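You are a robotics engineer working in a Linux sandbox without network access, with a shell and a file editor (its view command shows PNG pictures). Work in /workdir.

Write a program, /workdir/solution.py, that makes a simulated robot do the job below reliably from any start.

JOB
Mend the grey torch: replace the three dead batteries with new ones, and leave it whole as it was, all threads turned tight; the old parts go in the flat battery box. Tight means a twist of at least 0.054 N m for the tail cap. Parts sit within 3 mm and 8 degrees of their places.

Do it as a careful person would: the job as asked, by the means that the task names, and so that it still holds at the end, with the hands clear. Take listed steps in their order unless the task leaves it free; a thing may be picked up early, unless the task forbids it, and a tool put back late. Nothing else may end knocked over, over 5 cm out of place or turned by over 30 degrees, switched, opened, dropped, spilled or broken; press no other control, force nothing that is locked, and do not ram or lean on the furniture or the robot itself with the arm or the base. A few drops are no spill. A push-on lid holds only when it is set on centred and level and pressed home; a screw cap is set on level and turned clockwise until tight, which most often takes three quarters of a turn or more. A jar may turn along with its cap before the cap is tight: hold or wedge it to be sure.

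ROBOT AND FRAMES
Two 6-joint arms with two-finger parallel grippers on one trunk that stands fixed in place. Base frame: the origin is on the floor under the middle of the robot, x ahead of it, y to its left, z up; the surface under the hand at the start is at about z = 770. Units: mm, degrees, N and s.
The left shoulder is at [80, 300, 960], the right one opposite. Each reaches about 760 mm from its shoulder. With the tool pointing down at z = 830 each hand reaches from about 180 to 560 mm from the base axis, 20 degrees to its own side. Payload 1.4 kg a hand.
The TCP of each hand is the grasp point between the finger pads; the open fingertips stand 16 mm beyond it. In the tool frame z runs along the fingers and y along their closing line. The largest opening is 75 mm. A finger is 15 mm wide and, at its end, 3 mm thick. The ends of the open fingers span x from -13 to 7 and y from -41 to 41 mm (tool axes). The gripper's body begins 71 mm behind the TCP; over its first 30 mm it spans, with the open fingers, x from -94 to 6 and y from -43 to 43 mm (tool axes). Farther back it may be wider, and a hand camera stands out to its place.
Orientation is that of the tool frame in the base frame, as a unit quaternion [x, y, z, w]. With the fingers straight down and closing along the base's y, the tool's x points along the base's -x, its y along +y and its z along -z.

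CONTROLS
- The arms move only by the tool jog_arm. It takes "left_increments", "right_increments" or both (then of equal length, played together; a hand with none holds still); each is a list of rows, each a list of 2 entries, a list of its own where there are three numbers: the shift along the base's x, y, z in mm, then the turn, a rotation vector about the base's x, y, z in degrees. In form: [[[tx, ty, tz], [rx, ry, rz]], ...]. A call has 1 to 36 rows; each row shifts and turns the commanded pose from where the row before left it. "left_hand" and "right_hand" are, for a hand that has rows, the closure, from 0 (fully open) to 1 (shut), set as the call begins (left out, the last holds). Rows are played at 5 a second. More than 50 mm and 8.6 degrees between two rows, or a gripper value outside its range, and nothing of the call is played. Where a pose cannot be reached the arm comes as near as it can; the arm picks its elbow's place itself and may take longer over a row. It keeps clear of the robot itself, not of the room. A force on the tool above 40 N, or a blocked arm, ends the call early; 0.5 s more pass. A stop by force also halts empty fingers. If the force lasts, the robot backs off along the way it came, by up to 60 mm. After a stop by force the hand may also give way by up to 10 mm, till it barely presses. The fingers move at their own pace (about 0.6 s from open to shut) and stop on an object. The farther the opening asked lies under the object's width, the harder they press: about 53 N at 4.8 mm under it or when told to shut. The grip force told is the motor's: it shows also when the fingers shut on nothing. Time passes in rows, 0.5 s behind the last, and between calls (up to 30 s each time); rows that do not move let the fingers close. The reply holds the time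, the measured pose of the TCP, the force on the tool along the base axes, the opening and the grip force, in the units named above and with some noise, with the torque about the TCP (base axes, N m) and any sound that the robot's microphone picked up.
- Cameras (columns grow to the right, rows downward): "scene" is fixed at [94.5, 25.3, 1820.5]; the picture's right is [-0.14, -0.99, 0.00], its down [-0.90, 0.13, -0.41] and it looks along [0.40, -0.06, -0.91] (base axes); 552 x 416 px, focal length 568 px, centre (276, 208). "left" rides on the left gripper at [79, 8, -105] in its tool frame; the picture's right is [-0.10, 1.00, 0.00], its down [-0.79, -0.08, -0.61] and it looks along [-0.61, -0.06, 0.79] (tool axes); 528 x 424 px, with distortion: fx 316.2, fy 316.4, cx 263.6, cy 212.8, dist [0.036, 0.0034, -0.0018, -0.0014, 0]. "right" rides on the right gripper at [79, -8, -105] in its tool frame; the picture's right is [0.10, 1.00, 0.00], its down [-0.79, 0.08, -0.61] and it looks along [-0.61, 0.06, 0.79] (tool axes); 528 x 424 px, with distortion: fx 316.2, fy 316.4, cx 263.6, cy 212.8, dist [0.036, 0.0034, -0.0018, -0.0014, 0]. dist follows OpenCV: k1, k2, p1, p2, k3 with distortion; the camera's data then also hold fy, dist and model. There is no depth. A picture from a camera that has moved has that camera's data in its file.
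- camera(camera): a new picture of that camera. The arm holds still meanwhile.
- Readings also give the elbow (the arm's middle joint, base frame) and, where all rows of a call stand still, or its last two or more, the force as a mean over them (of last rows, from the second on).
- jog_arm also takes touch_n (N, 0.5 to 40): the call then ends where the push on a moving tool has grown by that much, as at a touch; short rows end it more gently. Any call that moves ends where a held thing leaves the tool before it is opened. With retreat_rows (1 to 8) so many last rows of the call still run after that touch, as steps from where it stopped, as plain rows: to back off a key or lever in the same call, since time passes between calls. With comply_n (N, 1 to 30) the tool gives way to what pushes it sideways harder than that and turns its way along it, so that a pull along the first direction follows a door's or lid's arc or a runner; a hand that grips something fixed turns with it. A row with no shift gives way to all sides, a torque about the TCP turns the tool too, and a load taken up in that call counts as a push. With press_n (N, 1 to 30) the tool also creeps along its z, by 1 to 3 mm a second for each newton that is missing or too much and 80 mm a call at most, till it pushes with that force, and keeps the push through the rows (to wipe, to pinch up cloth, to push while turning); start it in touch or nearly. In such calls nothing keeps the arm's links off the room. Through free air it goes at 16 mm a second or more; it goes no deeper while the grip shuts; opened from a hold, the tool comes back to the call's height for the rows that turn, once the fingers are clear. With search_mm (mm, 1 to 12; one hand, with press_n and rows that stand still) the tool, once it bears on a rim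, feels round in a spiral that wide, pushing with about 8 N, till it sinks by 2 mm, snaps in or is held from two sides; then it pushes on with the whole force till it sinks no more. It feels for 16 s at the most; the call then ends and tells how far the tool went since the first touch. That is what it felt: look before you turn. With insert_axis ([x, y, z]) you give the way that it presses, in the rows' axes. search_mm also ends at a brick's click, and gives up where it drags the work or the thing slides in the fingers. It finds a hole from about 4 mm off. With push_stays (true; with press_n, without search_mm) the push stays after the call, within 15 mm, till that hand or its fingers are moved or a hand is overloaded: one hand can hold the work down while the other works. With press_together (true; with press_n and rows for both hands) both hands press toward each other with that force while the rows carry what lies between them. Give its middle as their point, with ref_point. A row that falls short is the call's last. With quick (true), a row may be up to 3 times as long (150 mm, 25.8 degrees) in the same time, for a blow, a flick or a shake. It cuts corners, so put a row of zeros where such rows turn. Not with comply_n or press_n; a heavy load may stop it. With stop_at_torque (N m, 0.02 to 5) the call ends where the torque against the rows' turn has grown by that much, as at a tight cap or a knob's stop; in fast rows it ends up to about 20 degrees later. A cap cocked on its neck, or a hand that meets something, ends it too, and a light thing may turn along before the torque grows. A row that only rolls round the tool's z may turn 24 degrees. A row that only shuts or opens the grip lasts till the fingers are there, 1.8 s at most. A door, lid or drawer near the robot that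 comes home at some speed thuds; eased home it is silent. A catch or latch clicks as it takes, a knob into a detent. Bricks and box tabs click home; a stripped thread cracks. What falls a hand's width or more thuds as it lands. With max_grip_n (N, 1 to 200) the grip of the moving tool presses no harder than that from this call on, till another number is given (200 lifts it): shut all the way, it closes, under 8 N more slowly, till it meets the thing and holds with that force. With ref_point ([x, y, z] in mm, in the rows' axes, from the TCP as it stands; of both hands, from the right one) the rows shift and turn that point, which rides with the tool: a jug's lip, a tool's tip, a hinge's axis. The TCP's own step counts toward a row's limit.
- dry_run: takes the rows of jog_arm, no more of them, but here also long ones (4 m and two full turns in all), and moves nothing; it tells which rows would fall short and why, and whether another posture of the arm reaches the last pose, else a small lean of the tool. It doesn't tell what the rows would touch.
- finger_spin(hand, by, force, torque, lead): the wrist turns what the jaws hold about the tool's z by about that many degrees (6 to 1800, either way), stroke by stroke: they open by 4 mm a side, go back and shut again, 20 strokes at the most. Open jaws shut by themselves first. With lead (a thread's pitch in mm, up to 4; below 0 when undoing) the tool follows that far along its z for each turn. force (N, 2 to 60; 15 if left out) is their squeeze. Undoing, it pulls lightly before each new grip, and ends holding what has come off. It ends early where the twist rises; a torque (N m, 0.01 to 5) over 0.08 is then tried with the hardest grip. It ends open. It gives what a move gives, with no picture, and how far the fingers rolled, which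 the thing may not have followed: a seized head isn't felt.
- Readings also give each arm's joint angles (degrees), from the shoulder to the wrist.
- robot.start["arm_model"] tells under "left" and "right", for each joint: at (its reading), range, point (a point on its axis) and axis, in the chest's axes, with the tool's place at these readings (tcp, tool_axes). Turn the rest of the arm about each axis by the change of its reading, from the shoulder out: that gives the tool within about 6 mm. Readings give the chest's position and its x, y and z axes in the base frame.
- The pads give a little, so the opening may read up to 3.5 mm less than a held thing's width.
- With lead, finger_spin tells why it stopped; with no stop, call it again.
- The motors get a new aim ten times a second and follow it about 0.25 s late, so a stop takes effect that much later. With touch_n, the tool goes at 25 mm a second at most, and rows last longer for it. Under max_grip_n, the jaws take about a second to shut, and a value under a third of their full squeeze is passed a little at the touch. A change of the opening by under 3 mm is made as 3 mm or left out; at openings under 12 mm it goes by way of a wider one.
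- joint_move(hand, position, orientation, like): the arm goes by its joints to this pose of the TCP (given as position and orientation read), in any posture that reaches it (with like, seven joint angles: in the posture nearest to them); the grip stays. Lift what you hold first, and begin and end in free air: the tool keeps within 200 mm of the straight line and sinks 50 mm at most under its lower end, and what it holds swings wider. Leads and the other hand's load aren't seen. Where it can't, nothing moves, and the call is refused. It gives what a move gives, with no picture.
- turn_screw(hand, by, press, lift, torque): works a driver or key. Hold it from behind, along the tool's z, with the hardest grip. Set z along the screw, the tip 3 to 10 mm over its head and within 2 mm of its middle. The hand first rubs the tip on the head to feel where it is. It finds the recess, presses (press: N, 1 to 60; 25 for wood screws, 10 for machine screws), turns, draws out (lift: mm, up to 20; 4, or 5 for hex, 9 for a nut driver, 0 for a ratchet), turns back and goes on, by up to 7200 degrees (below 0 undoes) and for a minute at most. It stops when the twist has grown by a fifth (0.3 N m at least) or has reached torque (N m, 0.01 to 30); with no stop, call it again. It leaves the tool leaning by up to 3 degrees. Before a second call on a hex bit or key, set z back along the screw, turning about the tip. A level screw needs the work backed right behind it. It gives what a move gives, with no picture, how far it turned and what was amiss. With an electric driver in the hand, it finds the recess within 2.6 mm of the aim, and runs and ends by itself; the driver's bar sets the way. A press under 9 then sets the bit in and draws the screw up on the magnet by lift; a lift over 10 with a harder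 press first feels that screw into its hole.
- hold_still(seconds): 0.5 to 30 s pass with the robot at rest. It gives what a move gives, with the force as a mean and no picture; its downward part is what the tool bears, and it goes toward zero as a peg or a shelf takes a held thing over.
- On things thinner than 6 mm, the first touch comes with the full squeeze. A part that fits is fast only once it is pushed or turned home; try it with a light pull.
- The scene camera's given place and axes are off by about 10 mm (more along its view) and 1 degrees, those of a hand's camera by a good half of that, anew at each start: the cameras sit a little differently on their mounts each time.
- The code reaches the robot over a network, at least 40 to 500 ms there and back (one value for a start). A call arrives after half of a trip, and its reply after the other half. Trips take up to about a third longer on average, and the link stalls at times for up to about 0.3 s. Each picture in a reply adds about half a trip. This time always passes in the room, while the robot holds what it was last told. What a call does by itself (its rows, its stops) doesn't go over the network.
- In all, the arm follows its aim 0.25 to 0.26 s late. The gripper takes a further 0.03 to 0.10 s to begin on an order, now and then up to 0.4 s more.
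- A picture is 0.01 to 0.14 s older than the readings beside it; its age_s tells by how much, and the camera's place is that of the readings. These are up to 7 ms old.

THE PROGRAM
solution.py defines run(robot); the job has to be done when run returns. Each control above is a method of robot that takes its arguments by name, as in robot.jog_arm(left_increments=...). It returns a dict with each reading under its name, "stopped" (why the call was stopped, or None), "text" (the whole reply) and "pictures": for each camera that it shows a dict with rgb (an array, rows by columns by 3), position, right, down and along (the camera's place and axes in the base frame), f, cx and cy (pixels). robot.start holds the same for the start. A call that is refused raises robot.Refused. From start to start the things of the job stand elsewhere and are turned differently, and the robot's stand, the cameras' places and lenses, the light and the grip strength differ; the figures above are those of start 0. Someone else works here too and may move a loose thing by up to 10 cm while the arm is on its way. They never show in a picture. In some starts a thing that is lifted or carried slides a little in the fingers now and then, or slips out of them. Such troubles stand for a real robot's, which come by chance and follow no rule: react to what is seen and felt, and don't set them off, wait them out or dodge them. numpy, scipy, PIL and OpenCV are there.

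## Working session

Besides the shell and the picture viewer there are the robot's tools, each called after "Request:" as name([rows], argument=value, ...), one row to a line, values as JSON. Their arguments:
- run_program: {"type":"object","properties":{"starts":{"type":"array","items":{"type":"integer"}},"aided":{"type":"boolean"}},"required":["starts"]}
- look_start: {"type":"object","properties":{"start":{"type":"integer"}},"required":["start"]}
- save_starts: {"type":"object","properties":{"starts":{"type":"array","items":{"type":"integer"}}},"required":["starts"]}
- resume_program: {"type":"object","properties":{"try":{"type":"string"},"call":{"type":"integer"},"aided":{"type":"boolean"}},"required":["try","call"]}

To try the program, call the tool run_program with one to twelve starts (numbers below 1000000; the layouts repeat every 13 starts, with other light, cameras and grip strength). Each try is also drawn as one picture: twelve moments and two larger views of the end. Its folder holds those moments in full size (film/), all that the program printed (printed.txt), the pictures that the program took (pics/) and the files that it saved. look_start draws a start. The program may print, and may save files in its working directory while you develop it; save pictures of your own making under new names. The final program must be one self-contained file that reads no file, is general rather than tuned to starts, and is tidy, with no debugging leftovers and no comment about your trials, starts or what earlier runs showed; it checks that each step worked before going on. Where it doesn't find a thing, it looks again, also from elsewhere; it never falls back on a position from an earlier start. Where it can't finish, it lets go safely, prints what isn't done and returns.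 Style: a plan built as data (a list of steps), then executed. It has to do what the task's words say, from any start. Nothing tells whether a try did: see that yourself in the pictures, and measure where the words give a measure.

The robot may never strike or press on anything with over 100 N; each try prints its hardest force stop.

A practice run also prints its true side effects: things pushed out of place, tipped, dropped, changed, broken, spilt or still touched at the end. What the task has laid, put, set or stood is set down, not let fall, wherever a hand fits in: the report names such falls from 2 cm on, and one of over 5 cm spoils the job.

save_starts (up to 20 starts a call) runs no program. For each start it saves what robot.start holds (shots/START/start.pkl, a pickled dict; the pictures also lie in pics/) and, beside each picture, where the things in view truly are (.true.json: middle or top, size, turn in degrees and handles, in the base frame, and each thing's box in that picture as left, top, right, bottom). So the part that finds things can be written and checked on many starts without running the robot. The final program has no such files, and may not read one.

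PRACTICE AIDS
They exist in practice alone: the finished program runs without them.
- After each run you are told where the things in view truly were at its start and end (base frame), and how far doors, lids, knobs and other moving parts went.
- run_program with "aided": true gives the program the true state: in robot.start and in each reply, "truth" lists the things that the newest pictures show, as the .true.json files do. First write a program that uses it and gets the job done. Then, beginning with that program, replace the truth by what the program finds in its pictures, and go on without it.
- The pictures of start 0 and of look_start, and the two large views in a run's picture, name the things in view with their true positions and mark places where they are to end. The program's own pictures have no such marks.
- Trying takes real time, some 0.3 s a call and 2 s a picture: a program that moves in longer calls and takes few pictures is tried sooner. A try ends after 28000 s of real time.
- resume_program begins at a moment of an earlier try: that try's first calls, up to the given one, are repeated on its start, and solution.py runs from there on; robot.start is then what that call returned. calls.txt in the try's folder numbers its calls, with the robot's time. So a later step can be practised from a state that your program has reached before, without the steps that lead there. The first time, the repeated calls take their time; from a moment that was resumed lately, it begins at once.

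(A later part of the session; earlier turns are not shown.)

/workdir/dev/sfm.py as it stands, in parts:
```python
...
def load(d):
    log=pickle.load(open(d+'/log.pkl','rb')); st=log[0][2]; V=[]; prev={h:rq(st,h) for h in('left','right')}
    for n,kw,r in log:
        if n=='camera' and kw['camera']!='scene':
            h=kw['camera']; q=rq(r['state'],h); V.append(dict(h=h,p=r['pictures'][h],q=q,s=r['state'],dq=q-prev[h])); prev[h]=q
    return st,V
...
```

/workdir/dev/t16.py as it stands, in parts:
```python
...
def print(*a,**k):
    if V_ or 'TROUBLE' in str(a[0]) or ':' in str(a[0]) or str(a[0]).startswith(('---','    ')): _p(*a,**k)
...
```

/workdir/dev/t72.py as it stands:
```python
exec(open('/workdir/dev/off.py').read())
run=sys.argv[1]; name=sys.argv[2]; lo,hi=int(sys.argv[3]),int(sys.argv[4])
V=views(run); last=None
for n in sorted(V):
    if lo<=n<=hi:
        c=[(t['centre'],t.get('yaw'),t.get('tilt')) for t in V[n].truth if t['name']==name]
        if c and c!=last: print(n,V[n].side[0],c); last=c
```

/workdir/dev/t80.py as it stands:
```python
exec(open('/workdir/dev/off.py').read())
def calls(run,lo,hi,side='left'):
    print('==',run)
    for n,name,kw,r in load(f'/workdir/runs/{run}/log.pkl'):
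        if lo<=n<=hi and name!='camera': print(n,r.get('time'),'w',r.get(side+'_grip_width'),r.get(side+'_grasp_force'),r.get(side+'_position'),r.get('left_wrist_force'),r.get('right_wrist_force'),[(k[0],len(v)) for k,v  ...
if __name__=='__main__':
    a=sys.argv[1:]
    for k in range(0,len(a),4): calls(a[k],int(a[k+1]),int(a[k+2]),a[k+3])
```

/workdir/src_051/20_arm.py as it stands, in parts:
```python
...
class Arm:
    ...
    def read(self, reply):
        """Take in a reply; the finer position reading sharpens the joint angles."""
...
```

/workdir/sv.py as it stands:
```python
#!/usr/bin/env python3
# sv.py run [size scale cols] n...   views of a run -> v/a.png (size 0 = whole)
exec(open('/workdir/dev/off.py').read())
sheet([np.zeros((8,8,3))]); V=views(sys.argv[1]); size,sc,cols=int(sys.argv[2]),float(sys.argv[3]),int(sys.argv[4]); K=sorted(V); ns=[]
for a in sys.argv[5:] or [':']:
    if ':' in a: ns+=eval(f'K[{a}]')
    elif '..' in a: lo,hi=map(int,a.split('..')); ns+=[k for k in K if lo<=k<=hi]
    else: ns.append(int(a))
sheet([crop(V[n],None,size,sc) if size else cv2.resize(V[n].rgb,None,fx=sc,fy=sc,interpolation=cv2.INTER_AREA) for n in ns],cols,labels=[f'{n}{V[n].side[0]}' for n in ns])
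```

```bash
cd /workdir && python3 dev/t72.py 051_start78 "battery carrier" 150 650 | head -30; python3 dev/t72.py 051_start78 "torch" 200 250;  python3 dev/t80.py 051_start78 214 243 left | cut -c1-200; ./sv.py 051_start78 0 0.7 4 200..262; grep -n "tilt " runs/051_start8*/log.txt | cut -c1-100 | awk 'NR%6==3 || NR%6==4 || NR%6==5|| NR%6==0'
```

```text
207 r [([393.0, 156.0, 854.0], 7.0, 87)]
212 l [([393.0, 156.0, 854.0], 6.0, 87)]
236 l [([368.0, 194.0, 797.0], 100.0, 180)]
202 l [([438.0, -63.0, 850.0], 15.0, 58)]
207 r [([396.0, 142.0, 854.0], 2.0, 87)]
236 l [([393.0, 141.0, 851.0], 4.0, 88)]
240 l [([394.0, 140.0, 850.0], 4.0, 88)]
== 051_start78
214 517.9 w 41.1 0.1 [383.7, 220.5, 863.1] [1.7, -1.0, -1.1] [0.1, 0.2, -0.6] [('l', 2)]  
216 520.2 w 41.1 0.0 [383.6, 220.9, 864.8] [2.2, -1.3, -1.4] [-0.6, 0.4, 0.0] [('l', 2)]  
217 522.3 w 6.2 0.0 [383.6, 221.4, 864.8] [1.7, -1.8, -0.3] [1.0, 0.3, -0.1] [('l', 2)] 200 
218 524.6 w 6.2 0.0 [384.9, 221.5, 841.8] [0.3, -0.7, 1.1] [0.3, -1.6, -4.0] [('l', 6), ('r', 6)]  
219 526.2 w 6.2 0.1 [381.8, 217.1, 830.2] [-2.5, -0.4, 1.0] [0.0, -1.2, -5.0] [('l', 2)]  
220 527.7 w 6.2 0.0 [384.0, 216.1, 835.3] [1.1, 0.6, -2.0] [1.4, -0.1, -3.8] [('l', 2)]  
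221 530.0 w 6.2 0.0 [388.3, 213.0, 825.0] [-0.5, -0.8, 1.6] [-0.9, -5.2, 0.1] [('l', 6), ('r', 6)]  
222 531.4 w 6.2 0.2 [385.9, 211.5, 820.5] [-3.5, -1.1, 2.3] [-0.9, -5.5, 0.2] [('l', 2)]  
223 532.9 w 6.2 0.1 [387.9, 211.1, 822.8] [1.7, 0.4, -2.6] [-0.9, -4.4, 0.9] [('l', 2)]  
224 535.2 w 6.2 0.0 [394.7, 204.9, 810.3] [-0.6, -0.7, 1.3] [-1.2, -6.0, 1.7] [('l', 6), ('r', 6)]  
225 536.6 w 6.2 0.1 [391.3, 201.9, 804.7] [-3.5, -1.7, 1.0] [-0.5, -6.6, 1.4] [('l', 2)]  
226 538.1 w 6.2 0.0 [392.4, 201.6, 806.8] [-1.1, -0.9, -0.9] [-2.6, -5.8, 1.6] [('l', 2)]  
227 540.5 w 6.2 0.1 [393.1, 214.0, 831.0] [-0.3, 1.3, -2.8] [1.7, 5.8, -3.2] [('l', 6), ('r', 6)]  
228 542.2 w 6.2 0.1 [382.1, 212.6, 819.9] [-0.1, 0.1, 1.5] [1.7, 4.5, -3.5] [('l', 2)]  
229 544.7 w 6.2 0.1 [388.2, 221.5, 847.8] [-0.2, 0.3, -2.2] [1.6, 5.6, -4.0] [('l', 7), ('r', 7)]  
230 546.2 w 6.2 0.1 [380.9, 221.3, 838.1] [2.5, 0.5, 0.5] [3.3, 5.5, -3.0] [('l', 2)]  
231 547.7 w 6.2 0.0 [381.5, 220.1, 837.8] [-0.9, 1.1, 1.8] [1.2, 4.5, -4.3] [('l', 2)]  
232 549.9 w 6.2 0.0 [384.8, 227.7, 866.8] [-0.4, 0.8, -2.9] [-0.2, -0.3, 2.1] [('l', 6), ('r', 6)]  
233 551.4 w 6.2 0.0 [381.1, 227.9, 863.3] [2.0, 1.0, 1.5] [-0.9, 1.2, 2.6] [('l', 2)]  
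234 552.8 w 6.2 0.0 [379.7, 228.4, 862.3] [2.8, -0.3, 1.1] [-1.4, 0.9, 2.0] [('l', 2)]  
235 554.5 w 42.2 0.1 [377.5, 229.1, 860.9] [2.2, -0.7, -0.2] [-0.6, -0.6, 2.1] [('l', 2)] 200 
237 558.3 w 42.2 0.1 [386.0, 194.1, 859.2] [-5.9, 1.6, -0.6] [0.2, 1.3, 2.1] [('l', 9)]  
238 559.9 w 42.2 0.0 [384.8, 194.3, 859.5] [-1.5, 0.2, -0.7] [-1.4, 0.5, 2.6] [('l', 2)]  
239 561.3 w 42.2 0.0 [384.1, 192.5, 859.4] [-1.3, 1.2, -0.8] [-1.1, 0.7, 1.6] [('l', 2)]  
241 564.5 w 0.0 40.1 [384.1, 192.3, 859.4] [-0.9, 1.3, 0.1] [-0.8, 1.4, 2.8] [('l', 2)] 45 
242 566.3 w 41.7 0.0 [384.1, 192.2, 859.4] [-1.2, 1.0, -0.4] [-1.1, 0.3, 2.1] [('l', 2)] 200 
243 569.0 w 41.7 0.0 [391.7, 192.5, 898.4] [0.2, -0.5, -2.7] [-0.7, -0.2, 1.7] [('l', 8)]  
runs/051_start80/log.txt:67:  tilt 218 [-0.69 -7.35 -1.31  1.08 -0.35 -1.33]
runs/051_start80/log.txt:68:  tilt 220 [-1.89 -8.76  3.83 -0.37 -0.67 -1.18]
runs/051_start80/log.txt:69:  tilt 222 [-1.68 -9.68 -0.04  0.13 -0.26 -1.12]
runs/051_start80/log.txt:70:  tilt 224 [ 0.02 -9.16  1.48  0.41 -0.46 -1.73]
runs/051_start80/log.txt:416:    T dead battery [293.0, -15.0, 775.0] yaw -139.0 tilt 9 [769.0, 781.
runs/051_start80/log.txt:417:    T flat battery box [498.0, -178.0, 773.0] yaw -59.0 tilt None  
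runs/051_start80/log.txt:418:    T flat battery box [498.0, -178.0, 791.0] yaw -59.0 tilt 0 [770.0, 
runs/051_start80/log.txt:433:    T dead battery [533.0, -182.0, 779.0] yaw 124.0 tilt 18 [773.0, 786
runs/051_start80/log.txt:436:    T flat battery box [498.0, -178.0, 773.0] yaw -59.0 tilt None  
runs/051_start80/log.txt:437:    T flat battery box [498.0, -178.0, 791.0] yaw -59.0 tilt 0 [770.0, 
runs/051_start80/log.txt:451:    T dead battery [533.0, -182.0, 779.0] yaw 124.0 tilt 18 [773.0, 786
runs/051_start80/log.txt:452:    T dead battery [476.0, -150.0, 779.0] yaw 41.0 tilt 31 [772.0, 786.
runs/051_start80/log.txt:455:    T flat battery box [498.0, -178.0, 791.0] yaw -59.0 tilt 0 [770.0, 
runs/051_start81/log.txt:73:  tilt 235 [-3.95 -5.9   0.5   1.28 -0.12 -1.17]
runs/051_start81/log.txt:74:  tilt 237 [-1.16 -5.55  1.02  1.29 -0.01 -0.6 ]
runs/051_start81/log.txt:75:  tilt 239 [-1.28 -5.89  0.88  1.28 -0.33 -0.84]
runs/051_start81/log.txt:78:  tilt 246 [ -0.78 -10.28   2.1    0.33  -0.44  -1.33]
runs/051_start81/log.txt:439:    T dead battery [426.0, 91.0, 775.0] yaw -2.0 tilt 12 [769.0, 781.0]
runs/051_start81/log.txt:440:    T dead battery [388.0, 189.0, 775.0] yaw -167.0 tilt 45 [768.0, 782
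runs/051_start81/log.txt:441:    T dead battery [548.0, -89.0, 779.0] yaw -162.0 tilt 72 [773.0, 786
runs/051_start81/log.txt:458:    T dead battery [426.0, 91.0, 775.0] yaw -2.0 tilt 12 [769.0, 781.0]
runs/051_start81/log.txt:459:    T dead battery [588.0, -139.0, 779.0] yaw -77.0 tilt 68 [773.0, 786
runs/051_start81/log.txt:460:    T dead battery [548.0, -89.0, 779.0] yaw -162.0 tilt 72 [773.0, 786
runs/051_start81/log.txt:461:    T flat battery box [555.0, -125.0, 773.0] yaw -77.0 tilt None  
runs/051_start81/log.txt:477:    T dead battery [587.0, -139.0, 779.0] yaw -77.0 tilt 68 [773.0, 786
runs/051_start81/log.txt:478:    T dead battery [548.0, -89.0, 779.0] yaw -162.0 tilt 72 [773.0, 786
runs/051_start81/log.txt:479:    T flat battery box [555.0, -125.0, 773.0] yaw -77.0 tilt None  
runs/051_start81/log.txt:480:    T flat battery box [555.0, -125.0, 791.0] yaw -77.0 tilt 0 [770.0, 
runs/051_start83/log.txt:69:  tilt 240 [ 4.08  1.93  1.36 -0.27 -0.13 -0.69]
runs/051_start83/log.txt:70:  tilt 242 [-3.79 -0.59  3.37 -0.33 -0.49 -0.7 ]
runs/051_start83/log.txt:71:  tilt 244 [-3.26 -0.1   1.52 -0.24  0.22 -0.05]
runs/051_start83/log.txt:72:  tilt 247 [-0.94 -2.07  1.58 -0.21  0.28 -0.45]
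runs/051_start83/log.txt:428:    T flat battery box [597.0, -340.0, 773.0] yaw -89.0 tilt None  
runs/051_start83/log.txt:429:    T flat battery box [597.0, -340.0, 791.0] yaw -89.0 tilt 0 [770.0, 
runs/051_start83/log.txt:444:    T dead battery [625.0, -360.0, 779.0] yaw 95.0 tilt 0 [774.0, 784.0
runs/051_start83/log.txt:445:    T dead battery [590.0, -305.0, 779.0] yaw 11.0 tilt 45 [772.0, 786.
runs/051_start83/log.txt:448:    T flat battery box [597.0, -340.0, 791.0] yaw -89.0 tilt 0 [770.0, 
runs/051_start83/log.txt:462:    T dead battery [625.0, -360.0, 779.0] yaw 95.0 tilt 0 [774.0, 784.0
runs/051_start83/log.txt:463:    T dead battery [590.0, -305.0, 779.0] yaw 11.0 tilt 45 [772.0, 786.
runs/051_start83/log.txt:464:    T dead battery [592.0, -378.0, 779.0] yaw -2.0 tilt 45 [772.0, 786.
runs/051_start84/log.txt:61:  tilt 218 [-0.58 -7.43 -1.36  1.17 -0.06 -1.38]
runs/051_start84/log.txt:62:  tilt 220 [ 0.8  -8.92 -1.55  0.85  0.03 -1.31]
runs/051_start84/log.txt:63:  tilt 222 [  0.04 -10.18  -0.11   1.12  -0.4   -1.74]
runs/051_start84/log.txt:64:  tilt 224 [ 0.43 -5.67  3.05 -0.13 -0.49 -1.  ]
runs/051_start84/log.txt:462:    T dead battery [372.0, 60.0, 775.0] yaw 180.0 tilt 23 [768.0, 782.0
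runs/051_start84/log.txt:463:    T dead battery [573.0, -151.0, 779.0] yaw -174.0 tilt 6 [774.0, 785
runs/051_start84/log.txt:464:    T flat battery box [573.0, -182.0, 773.0] yaw -102.0 tilt None  
runs/051_start84/log.txt:465:    T flat battery box [573.0, -182.0, 791.0] yaw -102.0 tilt 0 [770.0,
runs/051_start84/log.txt:481:    T flat battery box [573.0, -182.0, 773.0] yaw -102.0 tilt None  
runs/051_start84/log.txt:482:    T flat battery box [573.0, -182.0, 791.0] yaw -102.0 tilt 0 [770.0,
runs/051_start84/log.txt:497:    T dead battery [561.0, -215.0, 779.0] yaw 167.0 tilt 40 [772.0, 787
runs/051_start84/log.txt:498:    T dead battery [593.0, -208.0, 779.0] yaw -97.0 tilt 25 [772.0, 786
runs/051_start84/log.txt:501:    T flat battery box [573.0, -182.0, 791.0] yaw -102.0 tilt 0 [770.0,
runs/051_start85/log.txt:61:  tilt 213 [ 1.15 -2.61 -2.76  0.79  0.4   0.44]
runs/051_start85/log.txt:62:  tilt 215 [ 2.03 -3.25 -0.29  1.   -0.06 -0.65]
runs/051_start85/log.txt:63:  tilt 217 [ 3.12 -0.03 -0.42  0.86  0.17 -0.13]
runs/051_start85/log.txt:66:  tilt 226 [ 0.05 -7.47  1.32  0.91 -0.54 -0.64]
runs/051_start85/log.txt:462:    T dead battery [399.0, 87.0, 775.0] yaw -179.0 tilt 15 [769.0, 782.
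runs/051_start85/log.txt:463:    T dead battery [507.0, -73.0, 779.0] yaw 21.0 tilt 40 [772.0, 787.0
runs/051_start85/log.txt:464:    T flat battery box [520.0, -107.0, 773.0] yaw -76.0 tilt None  
runs/051_start85/log.txt:480:    T dead battery [507.0, -73.0, 779.0] yaw 21.0 tilt 41 [772.0, 787.0
runs/051_start85/log.txt:481:    T flat battery box [520.0, -107.0, 773.0] yaw -76.0 tilt None  
runs/051_start85/log.txt:482:    T flat battery box [520.0, -107.0, 791.0] yaw -76.0 tilt 0 [770.0, 
runs/051_start86/log.txt:61:  tilt 213 [ 2.39 -6.61 -2.74  1.37  0.88 -0.66]
runs/051_start86/log.txt:64:  tilt 220 [ 0.37 -7.46  1.83 -0.26 -0.55 -1.35]
runs/051_start86/log.txt:65:  tilt 222 [ 1.79 -5.87  0.7   0.43 -0.07 -0.44]
runs/051_start86/log.txt:66:  tilt 224 [ 1.85 -6.57  0.01  0.75  0.18 -0.82]
runs/051_start86/log.txt:426:    T dead battery [505.0, -273.0, 779.0] yaw 16.0 tilt 88 [774.0, 785.
runs/051_start86/log.txt:442:    T dead battery [546.0, -324.0, 779.0] yaw -79.0 tilt 45 [772.0, 786
runs/051_start86/log.txt:443:    T flat battery box [519.0, -307.0, 773.0] yaw -79.0 tilt None  
runs/051_start86/log.txt:444:    T flat battery box [519.0, -307.0, 791.0] yaw -79.0 tilt 0 [770.0, 
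runs/051_start86/log.txt:459:    T dead battery [518.0, -343.0, 779.0] yaw 15.0 tilt 24 [772.0, 786.
runs/051_start86/log.txt:462:    T flat battery box [519.0, -307.0, 773.0] yaw -79.0 tilt None  
runs/051_start86/log.txt:463:    T flat battery box [519.0, -307.0, 791.0] yaw -79.0 tilt 0 [770.0, 
runs/051_start87/log.txt:62:  tilt 223 [ 1.24 -6.84 -2.45  0.82  0.45 -0.49]
runs/051_start87/log.txt:63:  tilt 225 [ 0.2  -7.03  0.51  0.41  0.01 -0.94]
runs/051_start87/log.txt:66:  tilt 232 [-0.03 -9.13  0.84  0.6  -0.24 -1.01]
runs/051_start87/log.txt:67:  tilt 234 [  1.76 -10.06   0.24   0.61   0.07  -1.05]
runs/051_start87/log.txt:416:    T dead battery [501.0, -320.0, 779.0] yaw 5.0 tilt 56 [772.0, 786.0
runs/051_start87/log.txt:417:    T dead battery [300.0, 218.0, 775.0] yaw 55.0 tilt 61 [768.0, 782.0
runs/051_start87/log.txt:434:    T dead battery [533.0, -376.0, 779.0] yaw 91.0 tilt 24 [772.0, 786.
runs/051_start87/log.txt:435:    T dead battery [501.0, -320.0, 779.0] yaw 5.0 tilt 56 [772.0, 786.0
runs/051_start87/log.txt:436:    T dead battery [300.0, 218.0, 775.0] yaw 55.0 tilt 61 [768.0, 782.0
runs/051_start87/log.txt:437:    T flat battery box [509.0, -355.0, 773.0] yaw -89.0 tilt None  
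runs/051_start87/log.txt:454:    T dead battery [501.0, -320.0, 779.0] yaw 5.0 tilt 56 [772.0, 786.0
runs/051_start87/log.txt:455:    T dead battery [502.0, -384.0, 779.0] yaw 5.0 tilt 17 [773.0, 786.0
runs/051_start87/log.txt:456:    T flat battery box [509.0, -355.0, 773.0] yaw -89.0 tilt None  
runs/051_start87/log.txt:457:    T flat battery box [509.0, -355.0, 791.0] yaw -89.0 tilt 0 [770.0, 
runs/051_start88/log.txt:63:  tilt 223 [ -3.8  -10.94  -3.49   1.05  -0.47  -1.73]
runs/051_start88/log.txt:64:  tilt 226 [-4.38 -5.85  1.3   0.08 -0.5  -0.96]
runs/051_start88/log.txt:65:  tilt 230 [ -1.46 -10.55  -1.2    0.31  -0.24  -1.43]
runs/051_start88/log.txt:66:  tilt 232 [-0.89 -9.14 -1.2   0.5  -0.39 -1.14]
runs/051_start88/log.txt:440:    T dead battery [575.0, -164.0, 779.0] yaw -162.0 tilt 55 [772.0, 78
runs/051_start88/log.txt:441:    T flat battery box [585.0, -192.0, 773.0] yaw -80.0 tilt None  
runs/051_start88/log.txt:442:    T flat battery box [585.0, -192.0, 791.0] yaw -80.0 tilt 0 [770.0, 
runs/051_start88/log.txt:456:    T dead battery [491.0, 67.0, 775.0] yaw -152.0 tilt 23 [768.0, 782.
runs/051_start88/log.txt:459:    T flat battery box [585.0, -192.0, 791.0] yaw -80.0 tilt 0 [770.0, 
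runs/051_start88/log.txt:473:    T dead battery [582.0, -227.0, 779.0] yaw -175.0 tilt 31 [772.0, 78
runs/051_start88/log.txt:474:    T dead battery [615.0, -207.0, 779.0] yaw -80.0 tilt 18 [773.0, 786
runs/051_start88/log.txt:475:    T dead battery [575.0, -164.0, 779.0] yaw -162.0 tilt 56 [772.0, 78
runs/051_start89/log.txt:65:  tilt 214 [ 0.31 -8.92 -2.43  1.98  0.33 -0.23]
runs/051_start89/log.txt:66:  tilt 218 [ -1.75 -11.39  -0.68   1.77   0.1   -1.58]
runs/051_start89/log.txt:67:  tilt 220 [-2.37 -8.2  -0.4   0.99 -0.12 -1.4 ]
runs/051_start89/log.txt:68:  tilt 222 [ -3.43 -11.38   0.61   0.79  -0.27  -1.77]
runs/051_start89/log.txt:475:    T dead battery [499.0, -128.0, 779.0] yaw 13.0 tilt 22 [773.0, 786.
runs/051_start89/log.txt:476:    T dead battery [370.0, 36.0, 775.0] yaw 180.0 tilt 0 [770.0, 780.0]
runs/051_start89/log.txt:477:    T flat battery box [505.0, -161.0, 773.0] yaw -85.0 tilt None  
runs/051_start89/log.txt:478:    T flat battery box [505.0, -161.0, 791.0] yaw -85.0 tilt 0 [770.0, 
runs/051_start89/log.txt:494:    T flat battery box [505.0, -161.0, 773.0] yaw -85.0 tilt None  
runs/051_start89/log.txt:495:    T flat battery box [505.0, -161.0, 791.0] yaw -85.0 tilt 0 [770.0, 
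runs/051_start89/log.txt:510:    T dead battery [502.0, -194.0, 779.0] yaw 4.0 tilt 11 [773.0, 785.0
runs/051_start89/log.txt:511:    T dead battery [499.0, -128.0, 779.0] yaw 13.0 tilt 22 [773.0, 786.
runs/051_start89/log.txt:514:    T flat battery box [505.0, -161.0, 791.0] yaw -85.0 tilt 0 [770.0, 
```

View /workdir/v/a.png

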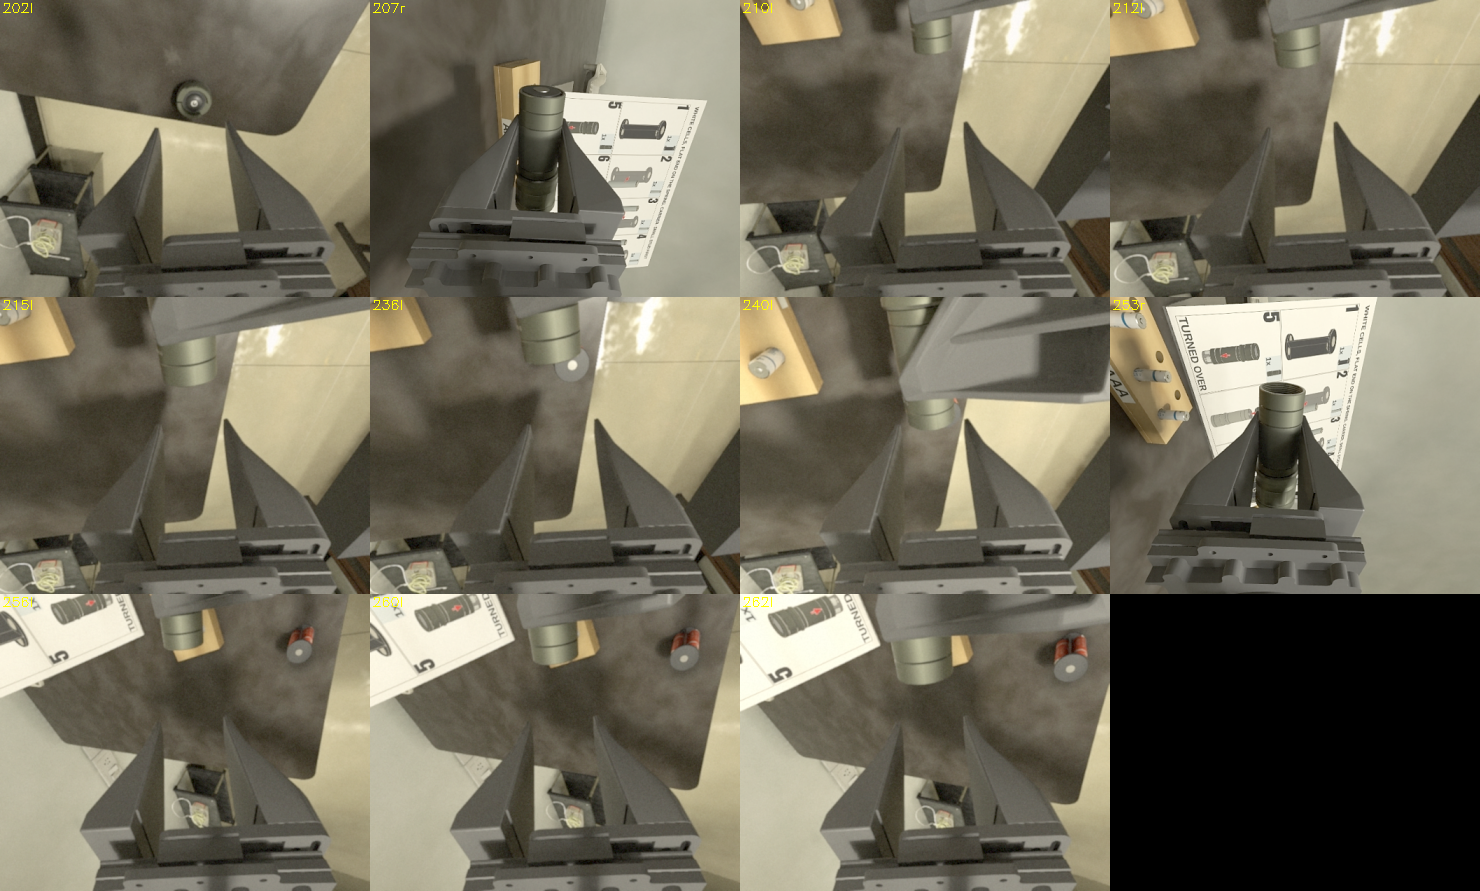

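```bash
cd /workdir && sed -n 95,305p src/20_arm.py
```

```text
        wrist = gap(self.forward(self.first_q), self.forward(self.first_q + offset * WRIST))
        foot = pose(self.pivots[0])
        self.base = moved(moved(foot, wrist[:3]), seat) @ inv(foot)

    def error(self, q, lash):
        return self.offset + FLEX * self.weight(q) - BACKLASH * lash

    @property
    def at(self):
        """The true pose of the tool."""
        return self.forward(self.true_q)

    @property
    def true_q(self):
        return self.q + self.error(self.q, self.lash)

    def rough_inverse(self, goal):
        """Closed form for a yaw joint, three pitch joints and two wrist axes that meet.
        Places in the arm's plane are complex numbers: height + i * radius."""
        tool, pivots, _ = self.skeleton(np.zeros(6))
        tool, goal = inv(self.base) @ tool, inv(self.base) @ goal
        pivots = np.vstack([carry(inv(self.base), pivots[:4]), carry(tool, WRIST_CENTRE)])
        shoulder, upper, fore, last = np.diff(pivots[:, 2] + 1j * pivots[:, 0])
        x, y, z = np.moveaxis(carry(goal, WRIST_CENTRE) - pivots[0], -1, 0)
        yaw = np.arctan2(y, x)
        r = turn(np.degrees(-yaw)[..., None] * EZ) @ goal[..., :3, :3] @ tool[:3, :3].T
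        pitch = np.arctan2(-self.sign * r[..., 0, 1], -self.sign * r[..., 2, 1])
        roll = np.arctan2(-self.sign * r[..., 1, 0], self.sign * r[..., 1, 2])
        span = z + 1j * np.hypot(x, y) - shoulder - last * np.exp(1j * pitch)
        bend = (abs(span) ** 2 - abs(upper) ** 2 - abs(fore) ** 2) / abs(2 * upper * fore)
        elbow = np.where(abs(bend) < 1, np.arccos(np.clip(bend, -1, 1)), 1 - bend)
        elbow = elbow - np.angle(fore / upper)
        lift = np.angle(span / (upper + fore * np.exp(1j * elbow)))
        return wrap(np.degrees(np.stack([-self.sign * yaw, lift, elbow, pitch - lift - elbow,
                                         np.arccos(np.clip(r[..., 1, 1], -1, 1)), roll], -1)))

    def inverse(self, goal):
        """The joint angles that give a pose, or each of many."""
        q = self.rough_inverse(goal)
        return q + np.clip(q - self.rough_inverse(self.forward(q)), -1, 1)

    def margin(self, q):
        """How far the nearest joint is from its end, or the elbow from being stretched."""
        read = q - self.offset
        return np.minimum(np.minimum(read - self.limits[0], self.limits[1] - read).min(-1),
                          q[..., 2] - 25)

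    def solve(self, goal):
        q = self.inverse(goal)
        if np.min(self.margin(q)) < -3:
            raise Trouble(f"the {self.side} hand cannot reach that far")
        return q

    def balls(self, q, width, load):
        """Balls that fill the arm and hand, and those of the fingers with their load."""
        tool, pivots, axes = self.skeleton(q)
        forearm = np.insert(np.linspace(pivots[..., 2, :], pivots[..., 3, :], 6, axis=-2), 3, 42, -1)
        motor = np.insert(pivots[..., 4:5, :] + 25 * self.sign * axes[..., 4:5, :], 3, 38, -1)
        tips = finger_balls(width)
        if load is not None:
            tips = np.vstack([tips, place_balls(load.grip, load.shape.balls)])
        return (np.concatenate([forearm, motor, place_balls(tool, HAND_BALLS)], -2),
                place_balls(tool, tips))

    # -- readings and motion

    def read(self, reply):
        """Take in a reply; the finer position reading sharpens the joint angles."""
        q = np.array(reply[self.side + "_joint angles"])[JOINTS]
        tool, jacobian = self.jacobian(q)
        shift, miss = jacobian[:3], carry(self.base, reply[self.side + "_position"]) - tool[:3, 3]
        q = q + shift.T @ np.linalg.solve(shift @ shift.T + 4 * np.eye(3), miss)
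        self.lash = np.clip(self.lash + (q - self.q) / np.maximum(BACKLASH, 0.1), -1, 1)
        self.q = q
        self.width = reply[self.side + "_grip_width"]
        self.force = np.array(reply[self.side + "_wrist_force"])
        self.moment = np.array(reply[self.side + "_moment"])

    def rows(self, commands):
        """The rows that lead through joint commands."""
        rows, last = [], self.forward(self.command)
        for command in commands:
            self.command = np.clip(command, self.limits[0] + 1, self.limits[1] - 1)
            tool = self.forward(self.command)
            step, last = gap(tool, last), tool
            parts = int(max(norm(step[:3]) / 45, norm(step[3:]) / 8.4)) + 1
            rows += [(step.reshape(2, 3) @ self.base[:3, :3] / parts).tolist()] * parts
        return rows

    def play(self, commands, rest=1, others=(), **options):
        """Run through joint commands; others are commands for the other arm meanwhile."""
        rows = {self: self.rows(commands)}
        if len(others):
            rows[self.other] = self.other.rows(others)
        count = max(map(len, rows.values())) + rest
        for first in range(0, count, 36):
            for arm in rows:
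                padded = rows[arm] + [STILL] * (count - len(rows[arm]))
                options[arm.side + "_increments"] = padded[first:first + 36]
            reply = self.call("jog_arm", **options)
            if reply["stopped"]:
                raise Trouble(reply["stopped"])
            if "out of reach" in reply["text"]:
                for arm in rows:
                    arm.anchor()
                break
        for arm in self, self.other:
            if arm.load is not None and arm.width < arm.held_width - 5:
                raise Trouble(f"the {arm.load.name} has slipped")

    def anchor(self):
        """Aim the arm at where it is: after a call that was cut short, its aim is not known."""
        self.command, tool = self.q, inv(self.base) @ self.forward(self.q)
        with suppress(Trouble):
            self.call("joint_move", hand=self.side, position=tool[:3, 3].tolist(),
                      orientation=Rotation.from_matrix(tool[:3, :3]).as_quat().tolist(),
                      like=np.insert(self.q, 2, 0).tolist())

    def strain(self, q, force, point):
        """The lead of the joints' commands with which the tool exerts a force at a point."""
        tool, jacobian = self.jacobian(q)
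        moment = np.cross(point - tool[:3, 3], force) / 1000
        return jacobian.T @ np.r_[np.degrees(force) / 1000, moment] / STIFFNESS

    def band(self, q):
        return self.roughness * (BAND + DRAG * np.abs(self.weight(q)))

    def leading(self, path):
        """Commands for a run through true joint angles: each joint is led by its friction."""
        commands, last, lean = [], self.true_q, np.zeros(6)
        for q in path:
            band = self.band(q)
            lean = np.clip(lean + 4 * (q - last) / band, -1, 1)
            self.bias = self.bias * np.exp(-norm(q - last) / 100)
            commands.append(q - self.error(q, self.lash) + self.bias + band * lean)
            last = q
        return commands

    def follow(self, path, rest=1):
        self.play(self.leading(path), rest)
        if len(path) and norm(gap(self.forward(path[-1]), self.at)) > 30:
            raise Trouble(f"the {self.side} hand fell short")

    def learn(self, before):
        """Correct the friction band from how the joints have come to rest in free air."""
        lag, motion, band = self.command - self.q - self.bias, self.q - before, self.band(self.q)
        slid = np.abs(motion) > 0.12
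        way = np.sign(np.where(slid, motion, lag))
        surprise = (lag - way * band) * np.where(slid, lag * way > 0, np.abs(lag) > band)
        self.bias = np.clip(self.bias + 0.45 * surprise, -1.5, 1.5)
        self.roughness = np.clip(self.roughness + 0.08 * way * surprise / band, 0.6, 1.6)

    def line(self, goals, pace=25.0):
        """True joint angles along the straight ways from pose to pose, pace mm apart."""
        tools = [self.at]
        for goal in goals:
            start, step = tools[-1], gap(goal, tools[-1])
            count = int(max(norm(step[:3]) / pace, norm(step[3:]) / min(7.5, pace))) + 1
            tools += [moved(start, step * share) for share in np.arange(1, count + 1) / count]
        return list(self.solve(np.array(tools[1:])))

    def swing(self, goal_q, start=None):
        """True joint angles along the straight way in joint space."""
        q = self.true_q if start is None else start
        count = int(norm((goal_q - q) * [1.3, 1.3, 1.3, 1, 1, 1]) / 7) + 1
        return list(np.linspace(q, goal_q, count + 1)[1:])

    def settle(self, goal, within, tries=10):
        """Creep up on a pose. Joints land a little at random, so few are moved at a time."""
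        slack, learnt = max(1.3, within), (self.bias, self.roughness)
        scale = np.repeat([1 / within, 1 / slack], 3)
        for count in range(tries):
            tool, jacobian = self.jacobian(self.true_q)
            miss, jacobian = gap(goal, tool) * scale, jacobian * scale[:, None]
            if norm(miss.reshape(2, 3)).max() < 1 + (count / 8) ** 2:
                return
            used = jacobian * SUBSETS[:, None]
            steps = np.linalg.solve(used.transpose(0, 2, 1) @ used + 0.02 / slack ** 2 * np.eye(6),
                                    (miss @ used)[..., None])[..., 0] * SUBSETS
            scatter = 0.1 ** 2 * (used ** 2).sum((1, 2))
            step = steps[(norm(miss - steps @ jacobian.T) ** 2 + scatter).argmin()]
            before = self.q
            self.play([self.q + self.bias + step + np.sign(step) * (self.band(self.q) - 0.08)])
            self.learn(before)
        print("  unsettled", TAP.n, gap(goal, self.at))  #D
        self.bias, self.roughness = learnt         # something other than friction holds the arm

    def go(self, goal, within=None, pace=25.0):
        self.follow(self.line([goal], pace), rest=2)
        if within:
            self.settle(goal, within)

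    def go_on(self, goal):
        """Carry on a move in about the same way, without a jerk: the joints keep their lead."""
        self.play([self.command + q - self.true_q for q in self.line([goal], 2)], 2)

    def back_off(self, distance):
        """Draw the hand straight back, as far as the joints allow."""
        path = self.inverse(back(self.at, np.linspace(0, distance, distance // 8 + 2)))
        self.follow(path[np.minimum.accumulate(self.margin(path)) > -3][1:], 2)

    def jaws(self, width, force=200):
        """Open the fingers to a width, or shut them with a force. Returns the opening."""
        self.play([], 2, max_grip_n=force, **{self.side + "_hand": 1 - width / 75})
        return self.width

    def look(self):
        picture = self.call("camera", camera=self.side)["pictures"][self.side]
        return View(picture, self)
```

```bash
cd /workdir && cat > dev/t98.py <<'EOF'
exec(open('/workdir/dev/off.py').read())
import re
for run in sys.argv[1:]:
    L={n:(name,kw,r) for n,name,kw,r in load(f'/workdir/runs/{run}/log.pkl')}
    ns=[int(m) for m in re.findall(r'^  tilt (\d+)',open(f'/workdir/runs/{run}/log.txt').read(),re.M)][:6]
    print('==',run)
    for n in range(ns[0]-1,ns[-1]+3):
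        name,kw,r=L[n]
        if name=='camera': continue
        print(n,'*' if n in ns else ' ',np.array(r['left_position']).round(0),np.array(r['right_position']).round(0),np.array(r['left_joint angles']).round(1),np.array(r['right_joint angles']).round(1))
EOF
python3 dev/t98.py 051_start78 051_start80 | cut -c1-200
```

```text
== 051_start78
217   [384. 221. 865.] [400. 152. 842.] [  5.7  27.3   0.   98.4  67.7  88.8 104.7] [ 59.8  44.    0.  112.8 -36.1 126.9 108.7]
218 * [385. 222. 842.] [397. 147. 834.] [ -0.9  29.1   0.  105.3  57.6  75.7  96.3] [ 61.2  43.3   0.  108.1 -23.7 132.4  99.4]
219   [382. 217. 830.] [398. 147. 834.] [ -0.6  31.6   0.  105.1  57.2  74.6  96.1] [ 61.2  43.2   0.  108.1 -23.7 132.4  99.4]
220   [384. 216. 835.] [397. 147. 834.] [ -0.6  30.7   0.  105.2  57.1  74.3  96.1] [ 61.2  43.2   0.  108.1 -23.7 132.4  99.4]
221 * [388. 213. 825.] [398. 145. 840.] [ -5.4  34.    0.  108.9  49.7  61.7  88.8] [ 62.7  43.3   0.  101.6 -12.4 138.8  90.4]
222   [386. 212. 820.] [398. 144. 839.] [ -5.4  35.2   0.  108.8  49.9  61.   88.9] [ 62.7  43.3   0.  101.6 -12.1 138.9  90.3]
223   [388. 211. 823.] [398. 144. 839.] [ -5.4  34.8   0.  108.9  49.5  60.7  88.9] [ 62.7  43.3   0.  101.6 -12.  139.   90.2]
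224 * [395. 205. 810.] [398. 143. 840.] [ -8.6  41.9   0.  109.3  44.2  47.8  82.3] [ 64.3  45.8   0.   94.3  -2.8 145.6  81.2]
225   [391. 202. 805.] [398. 143. 840.] [ -8.3  43.4   0.  109.1  44.4  47.2  82.2] [ 64.3  45.8   0.   94.2  -2.7 145.6  81.1]
226   [392. 202. 807.] [398. 142. 840.] [ -8.5  43.4   0.  109.1  44.3  46.4  81.6] [ 64.3  45.8   0.   94.2  -2.6 145.8  81. ]
227 * [393. 214. 831.] [396. 147. 836.] [ -5.8  33.4   0.  108.6  49.6  60.8  88.5] [ 63.   43.8   0.  101.6 -13.  139.   89.8]
228   [382. 213. 820.] [396. 147. 837.] [ -6.1  34.6   0.  110.7  48.5  60.1  88.7] [ 63.   43.8   0.  101.6 -13.  139.   89.8]
229 * [388. 222. 848.] [398. 148. 836.] [ -1.2  28.3   0.  105.   57.7  75.1  95.6] [ 61.1  43.1   0.  108.5 -24.9 132.1  99.1]
230   [381. 221. 838.] [398. 148. 836.] [ -1.2  28.3   0.  107.6  55.5  75.1  96.5] [ 61.1  43.1   0.  108.5 -24.9 132.1  99.1]
231   [382. 220. 838.] [398. 148. 836.] [ -0.9  28.3   0.  107.7  55.2  75.1  96.6] [ 61.1  43.1   0.  108.5 -24.9 132.1  99.1]
232 * [385. 228. 867.] [399. 150. 839.] [  4.6  26.8   0.   98.7  67.5  88.9 103.2] [ 59.7  44.    0.  113.1 -35.7 126.7 108.6]
233   [381. 228. 863.] [399. 150. 839.] [  4.5  26.8   0.   99.8  66.9  88.6 103.4] [ 59.7  44.    0.  113.1 -35.7 126.6 108.7]
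234   [380. 228. 862.] [399. 150. 839.] [  4.4  26.8   0.  100.   66.9  88.7 103.4] [ 59.7  44.    0.  113.1 -35.7 126.6 108.7]
== 051_start80
213   [348. 157. 982.] [290. 120. 966.] [  3.6  -5.    0.  122.1  35.2  50.2  31.7] [ 47.8  26.3   0.  138.1 -71.1  35.1 -92.2]
214 * [348. 158. 963.] [290. 119. 956.] [  1.6   5.8   0.  116.8  43.3  44.8  31.5] [ 47.6  23.7   0.  137.2 -63.3  34.3 -80.2]
215   [346. 159. 953.] [289. 119. 955.] [  1.    7.1   0.  118.2  41.9  43.8  31.5] [ 47.6  23.7   0.  137.1 -63.2  34.3 -80.2]
216 * [344. 157. 942.] [286. 118. 954.] [  0.2  16.9   0.  112.2  51.7  39.7  30.3] [ 47.3  21.2   0.  135.2 -56.2  32.9 -67.6]
217   [340. 158. 934.] [285. 118. 953.] [ -0.3  17.8   0.  113.6  50.9  38.9  29.7] [ 47.3  21.2   0.  135.2 -55.8  32.5 -67.4]
218 * [335. 154. 924.] [284. 116. 954.] [ -0.3  27.2   0.  108.7  60.2  35.2  28.2] [ 46.6  19.6   0.  132.5 -49.3  31.1 -55.7]
219   [331. 153. 919.] [283. 116. 952.] [ -0.5  28.    0.  110.3  59.1  34.1  27.7] [ 46.6  19.6   0.  132.5 -48.8  30.8 -55.5]
220 * [344. 157. 944.] [288. 116. 955.] [  0.   17.4   0.  111.9  52.3  38.8  29.9] [ 47.   20.9   0.  135.6 -56.6  33.2 -66.9]
221   [344. 153. 936.] [288. 116. 955.] [  0.7  18.9   0.  111.9  51.5  38.7  30.2] [ 47.   20.9   0.  135.6 -56.7  33.3 -67. ]
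222 * [349. 156. 963.] [288. 118. 956.] [  1.6   6.4   0.  116.5  43.3  43.9  31.4] [ 47.7  23.3   0.  137.5 -63.4  34.7 -79.8]
223   [349. 156. 954.] [288. 118. 956.] [  1.4   8.4   0.  116.5  43.   43.2  30.9] [ 47.7  23.4   0.  137.5 -63.4  34.7 -79.8]
224 * [356. 160. 984.] [291. 119. 959.] [  2.8  -3.5   0.  120.5  35.3  49.6  30.7] [ 47.9  26.8   0.  138.4 -70.5  35.6 -91.9]
225   [359. 159. 975.] [291. 119. 959.] [  2.7  -1.4   0.  120.5  34.5  48.9  30.4] [ 48.   26.8   0.  138.4 -70.5  35.6 -92. ]
226   [358. 159. 974.] [291. 119. 959.] [  2.8  -1.3   0.  120.5  34.6  48.9  30.4] [ 48.   26.8   0.  138.4 -70.5  35.6 -92. ]
```

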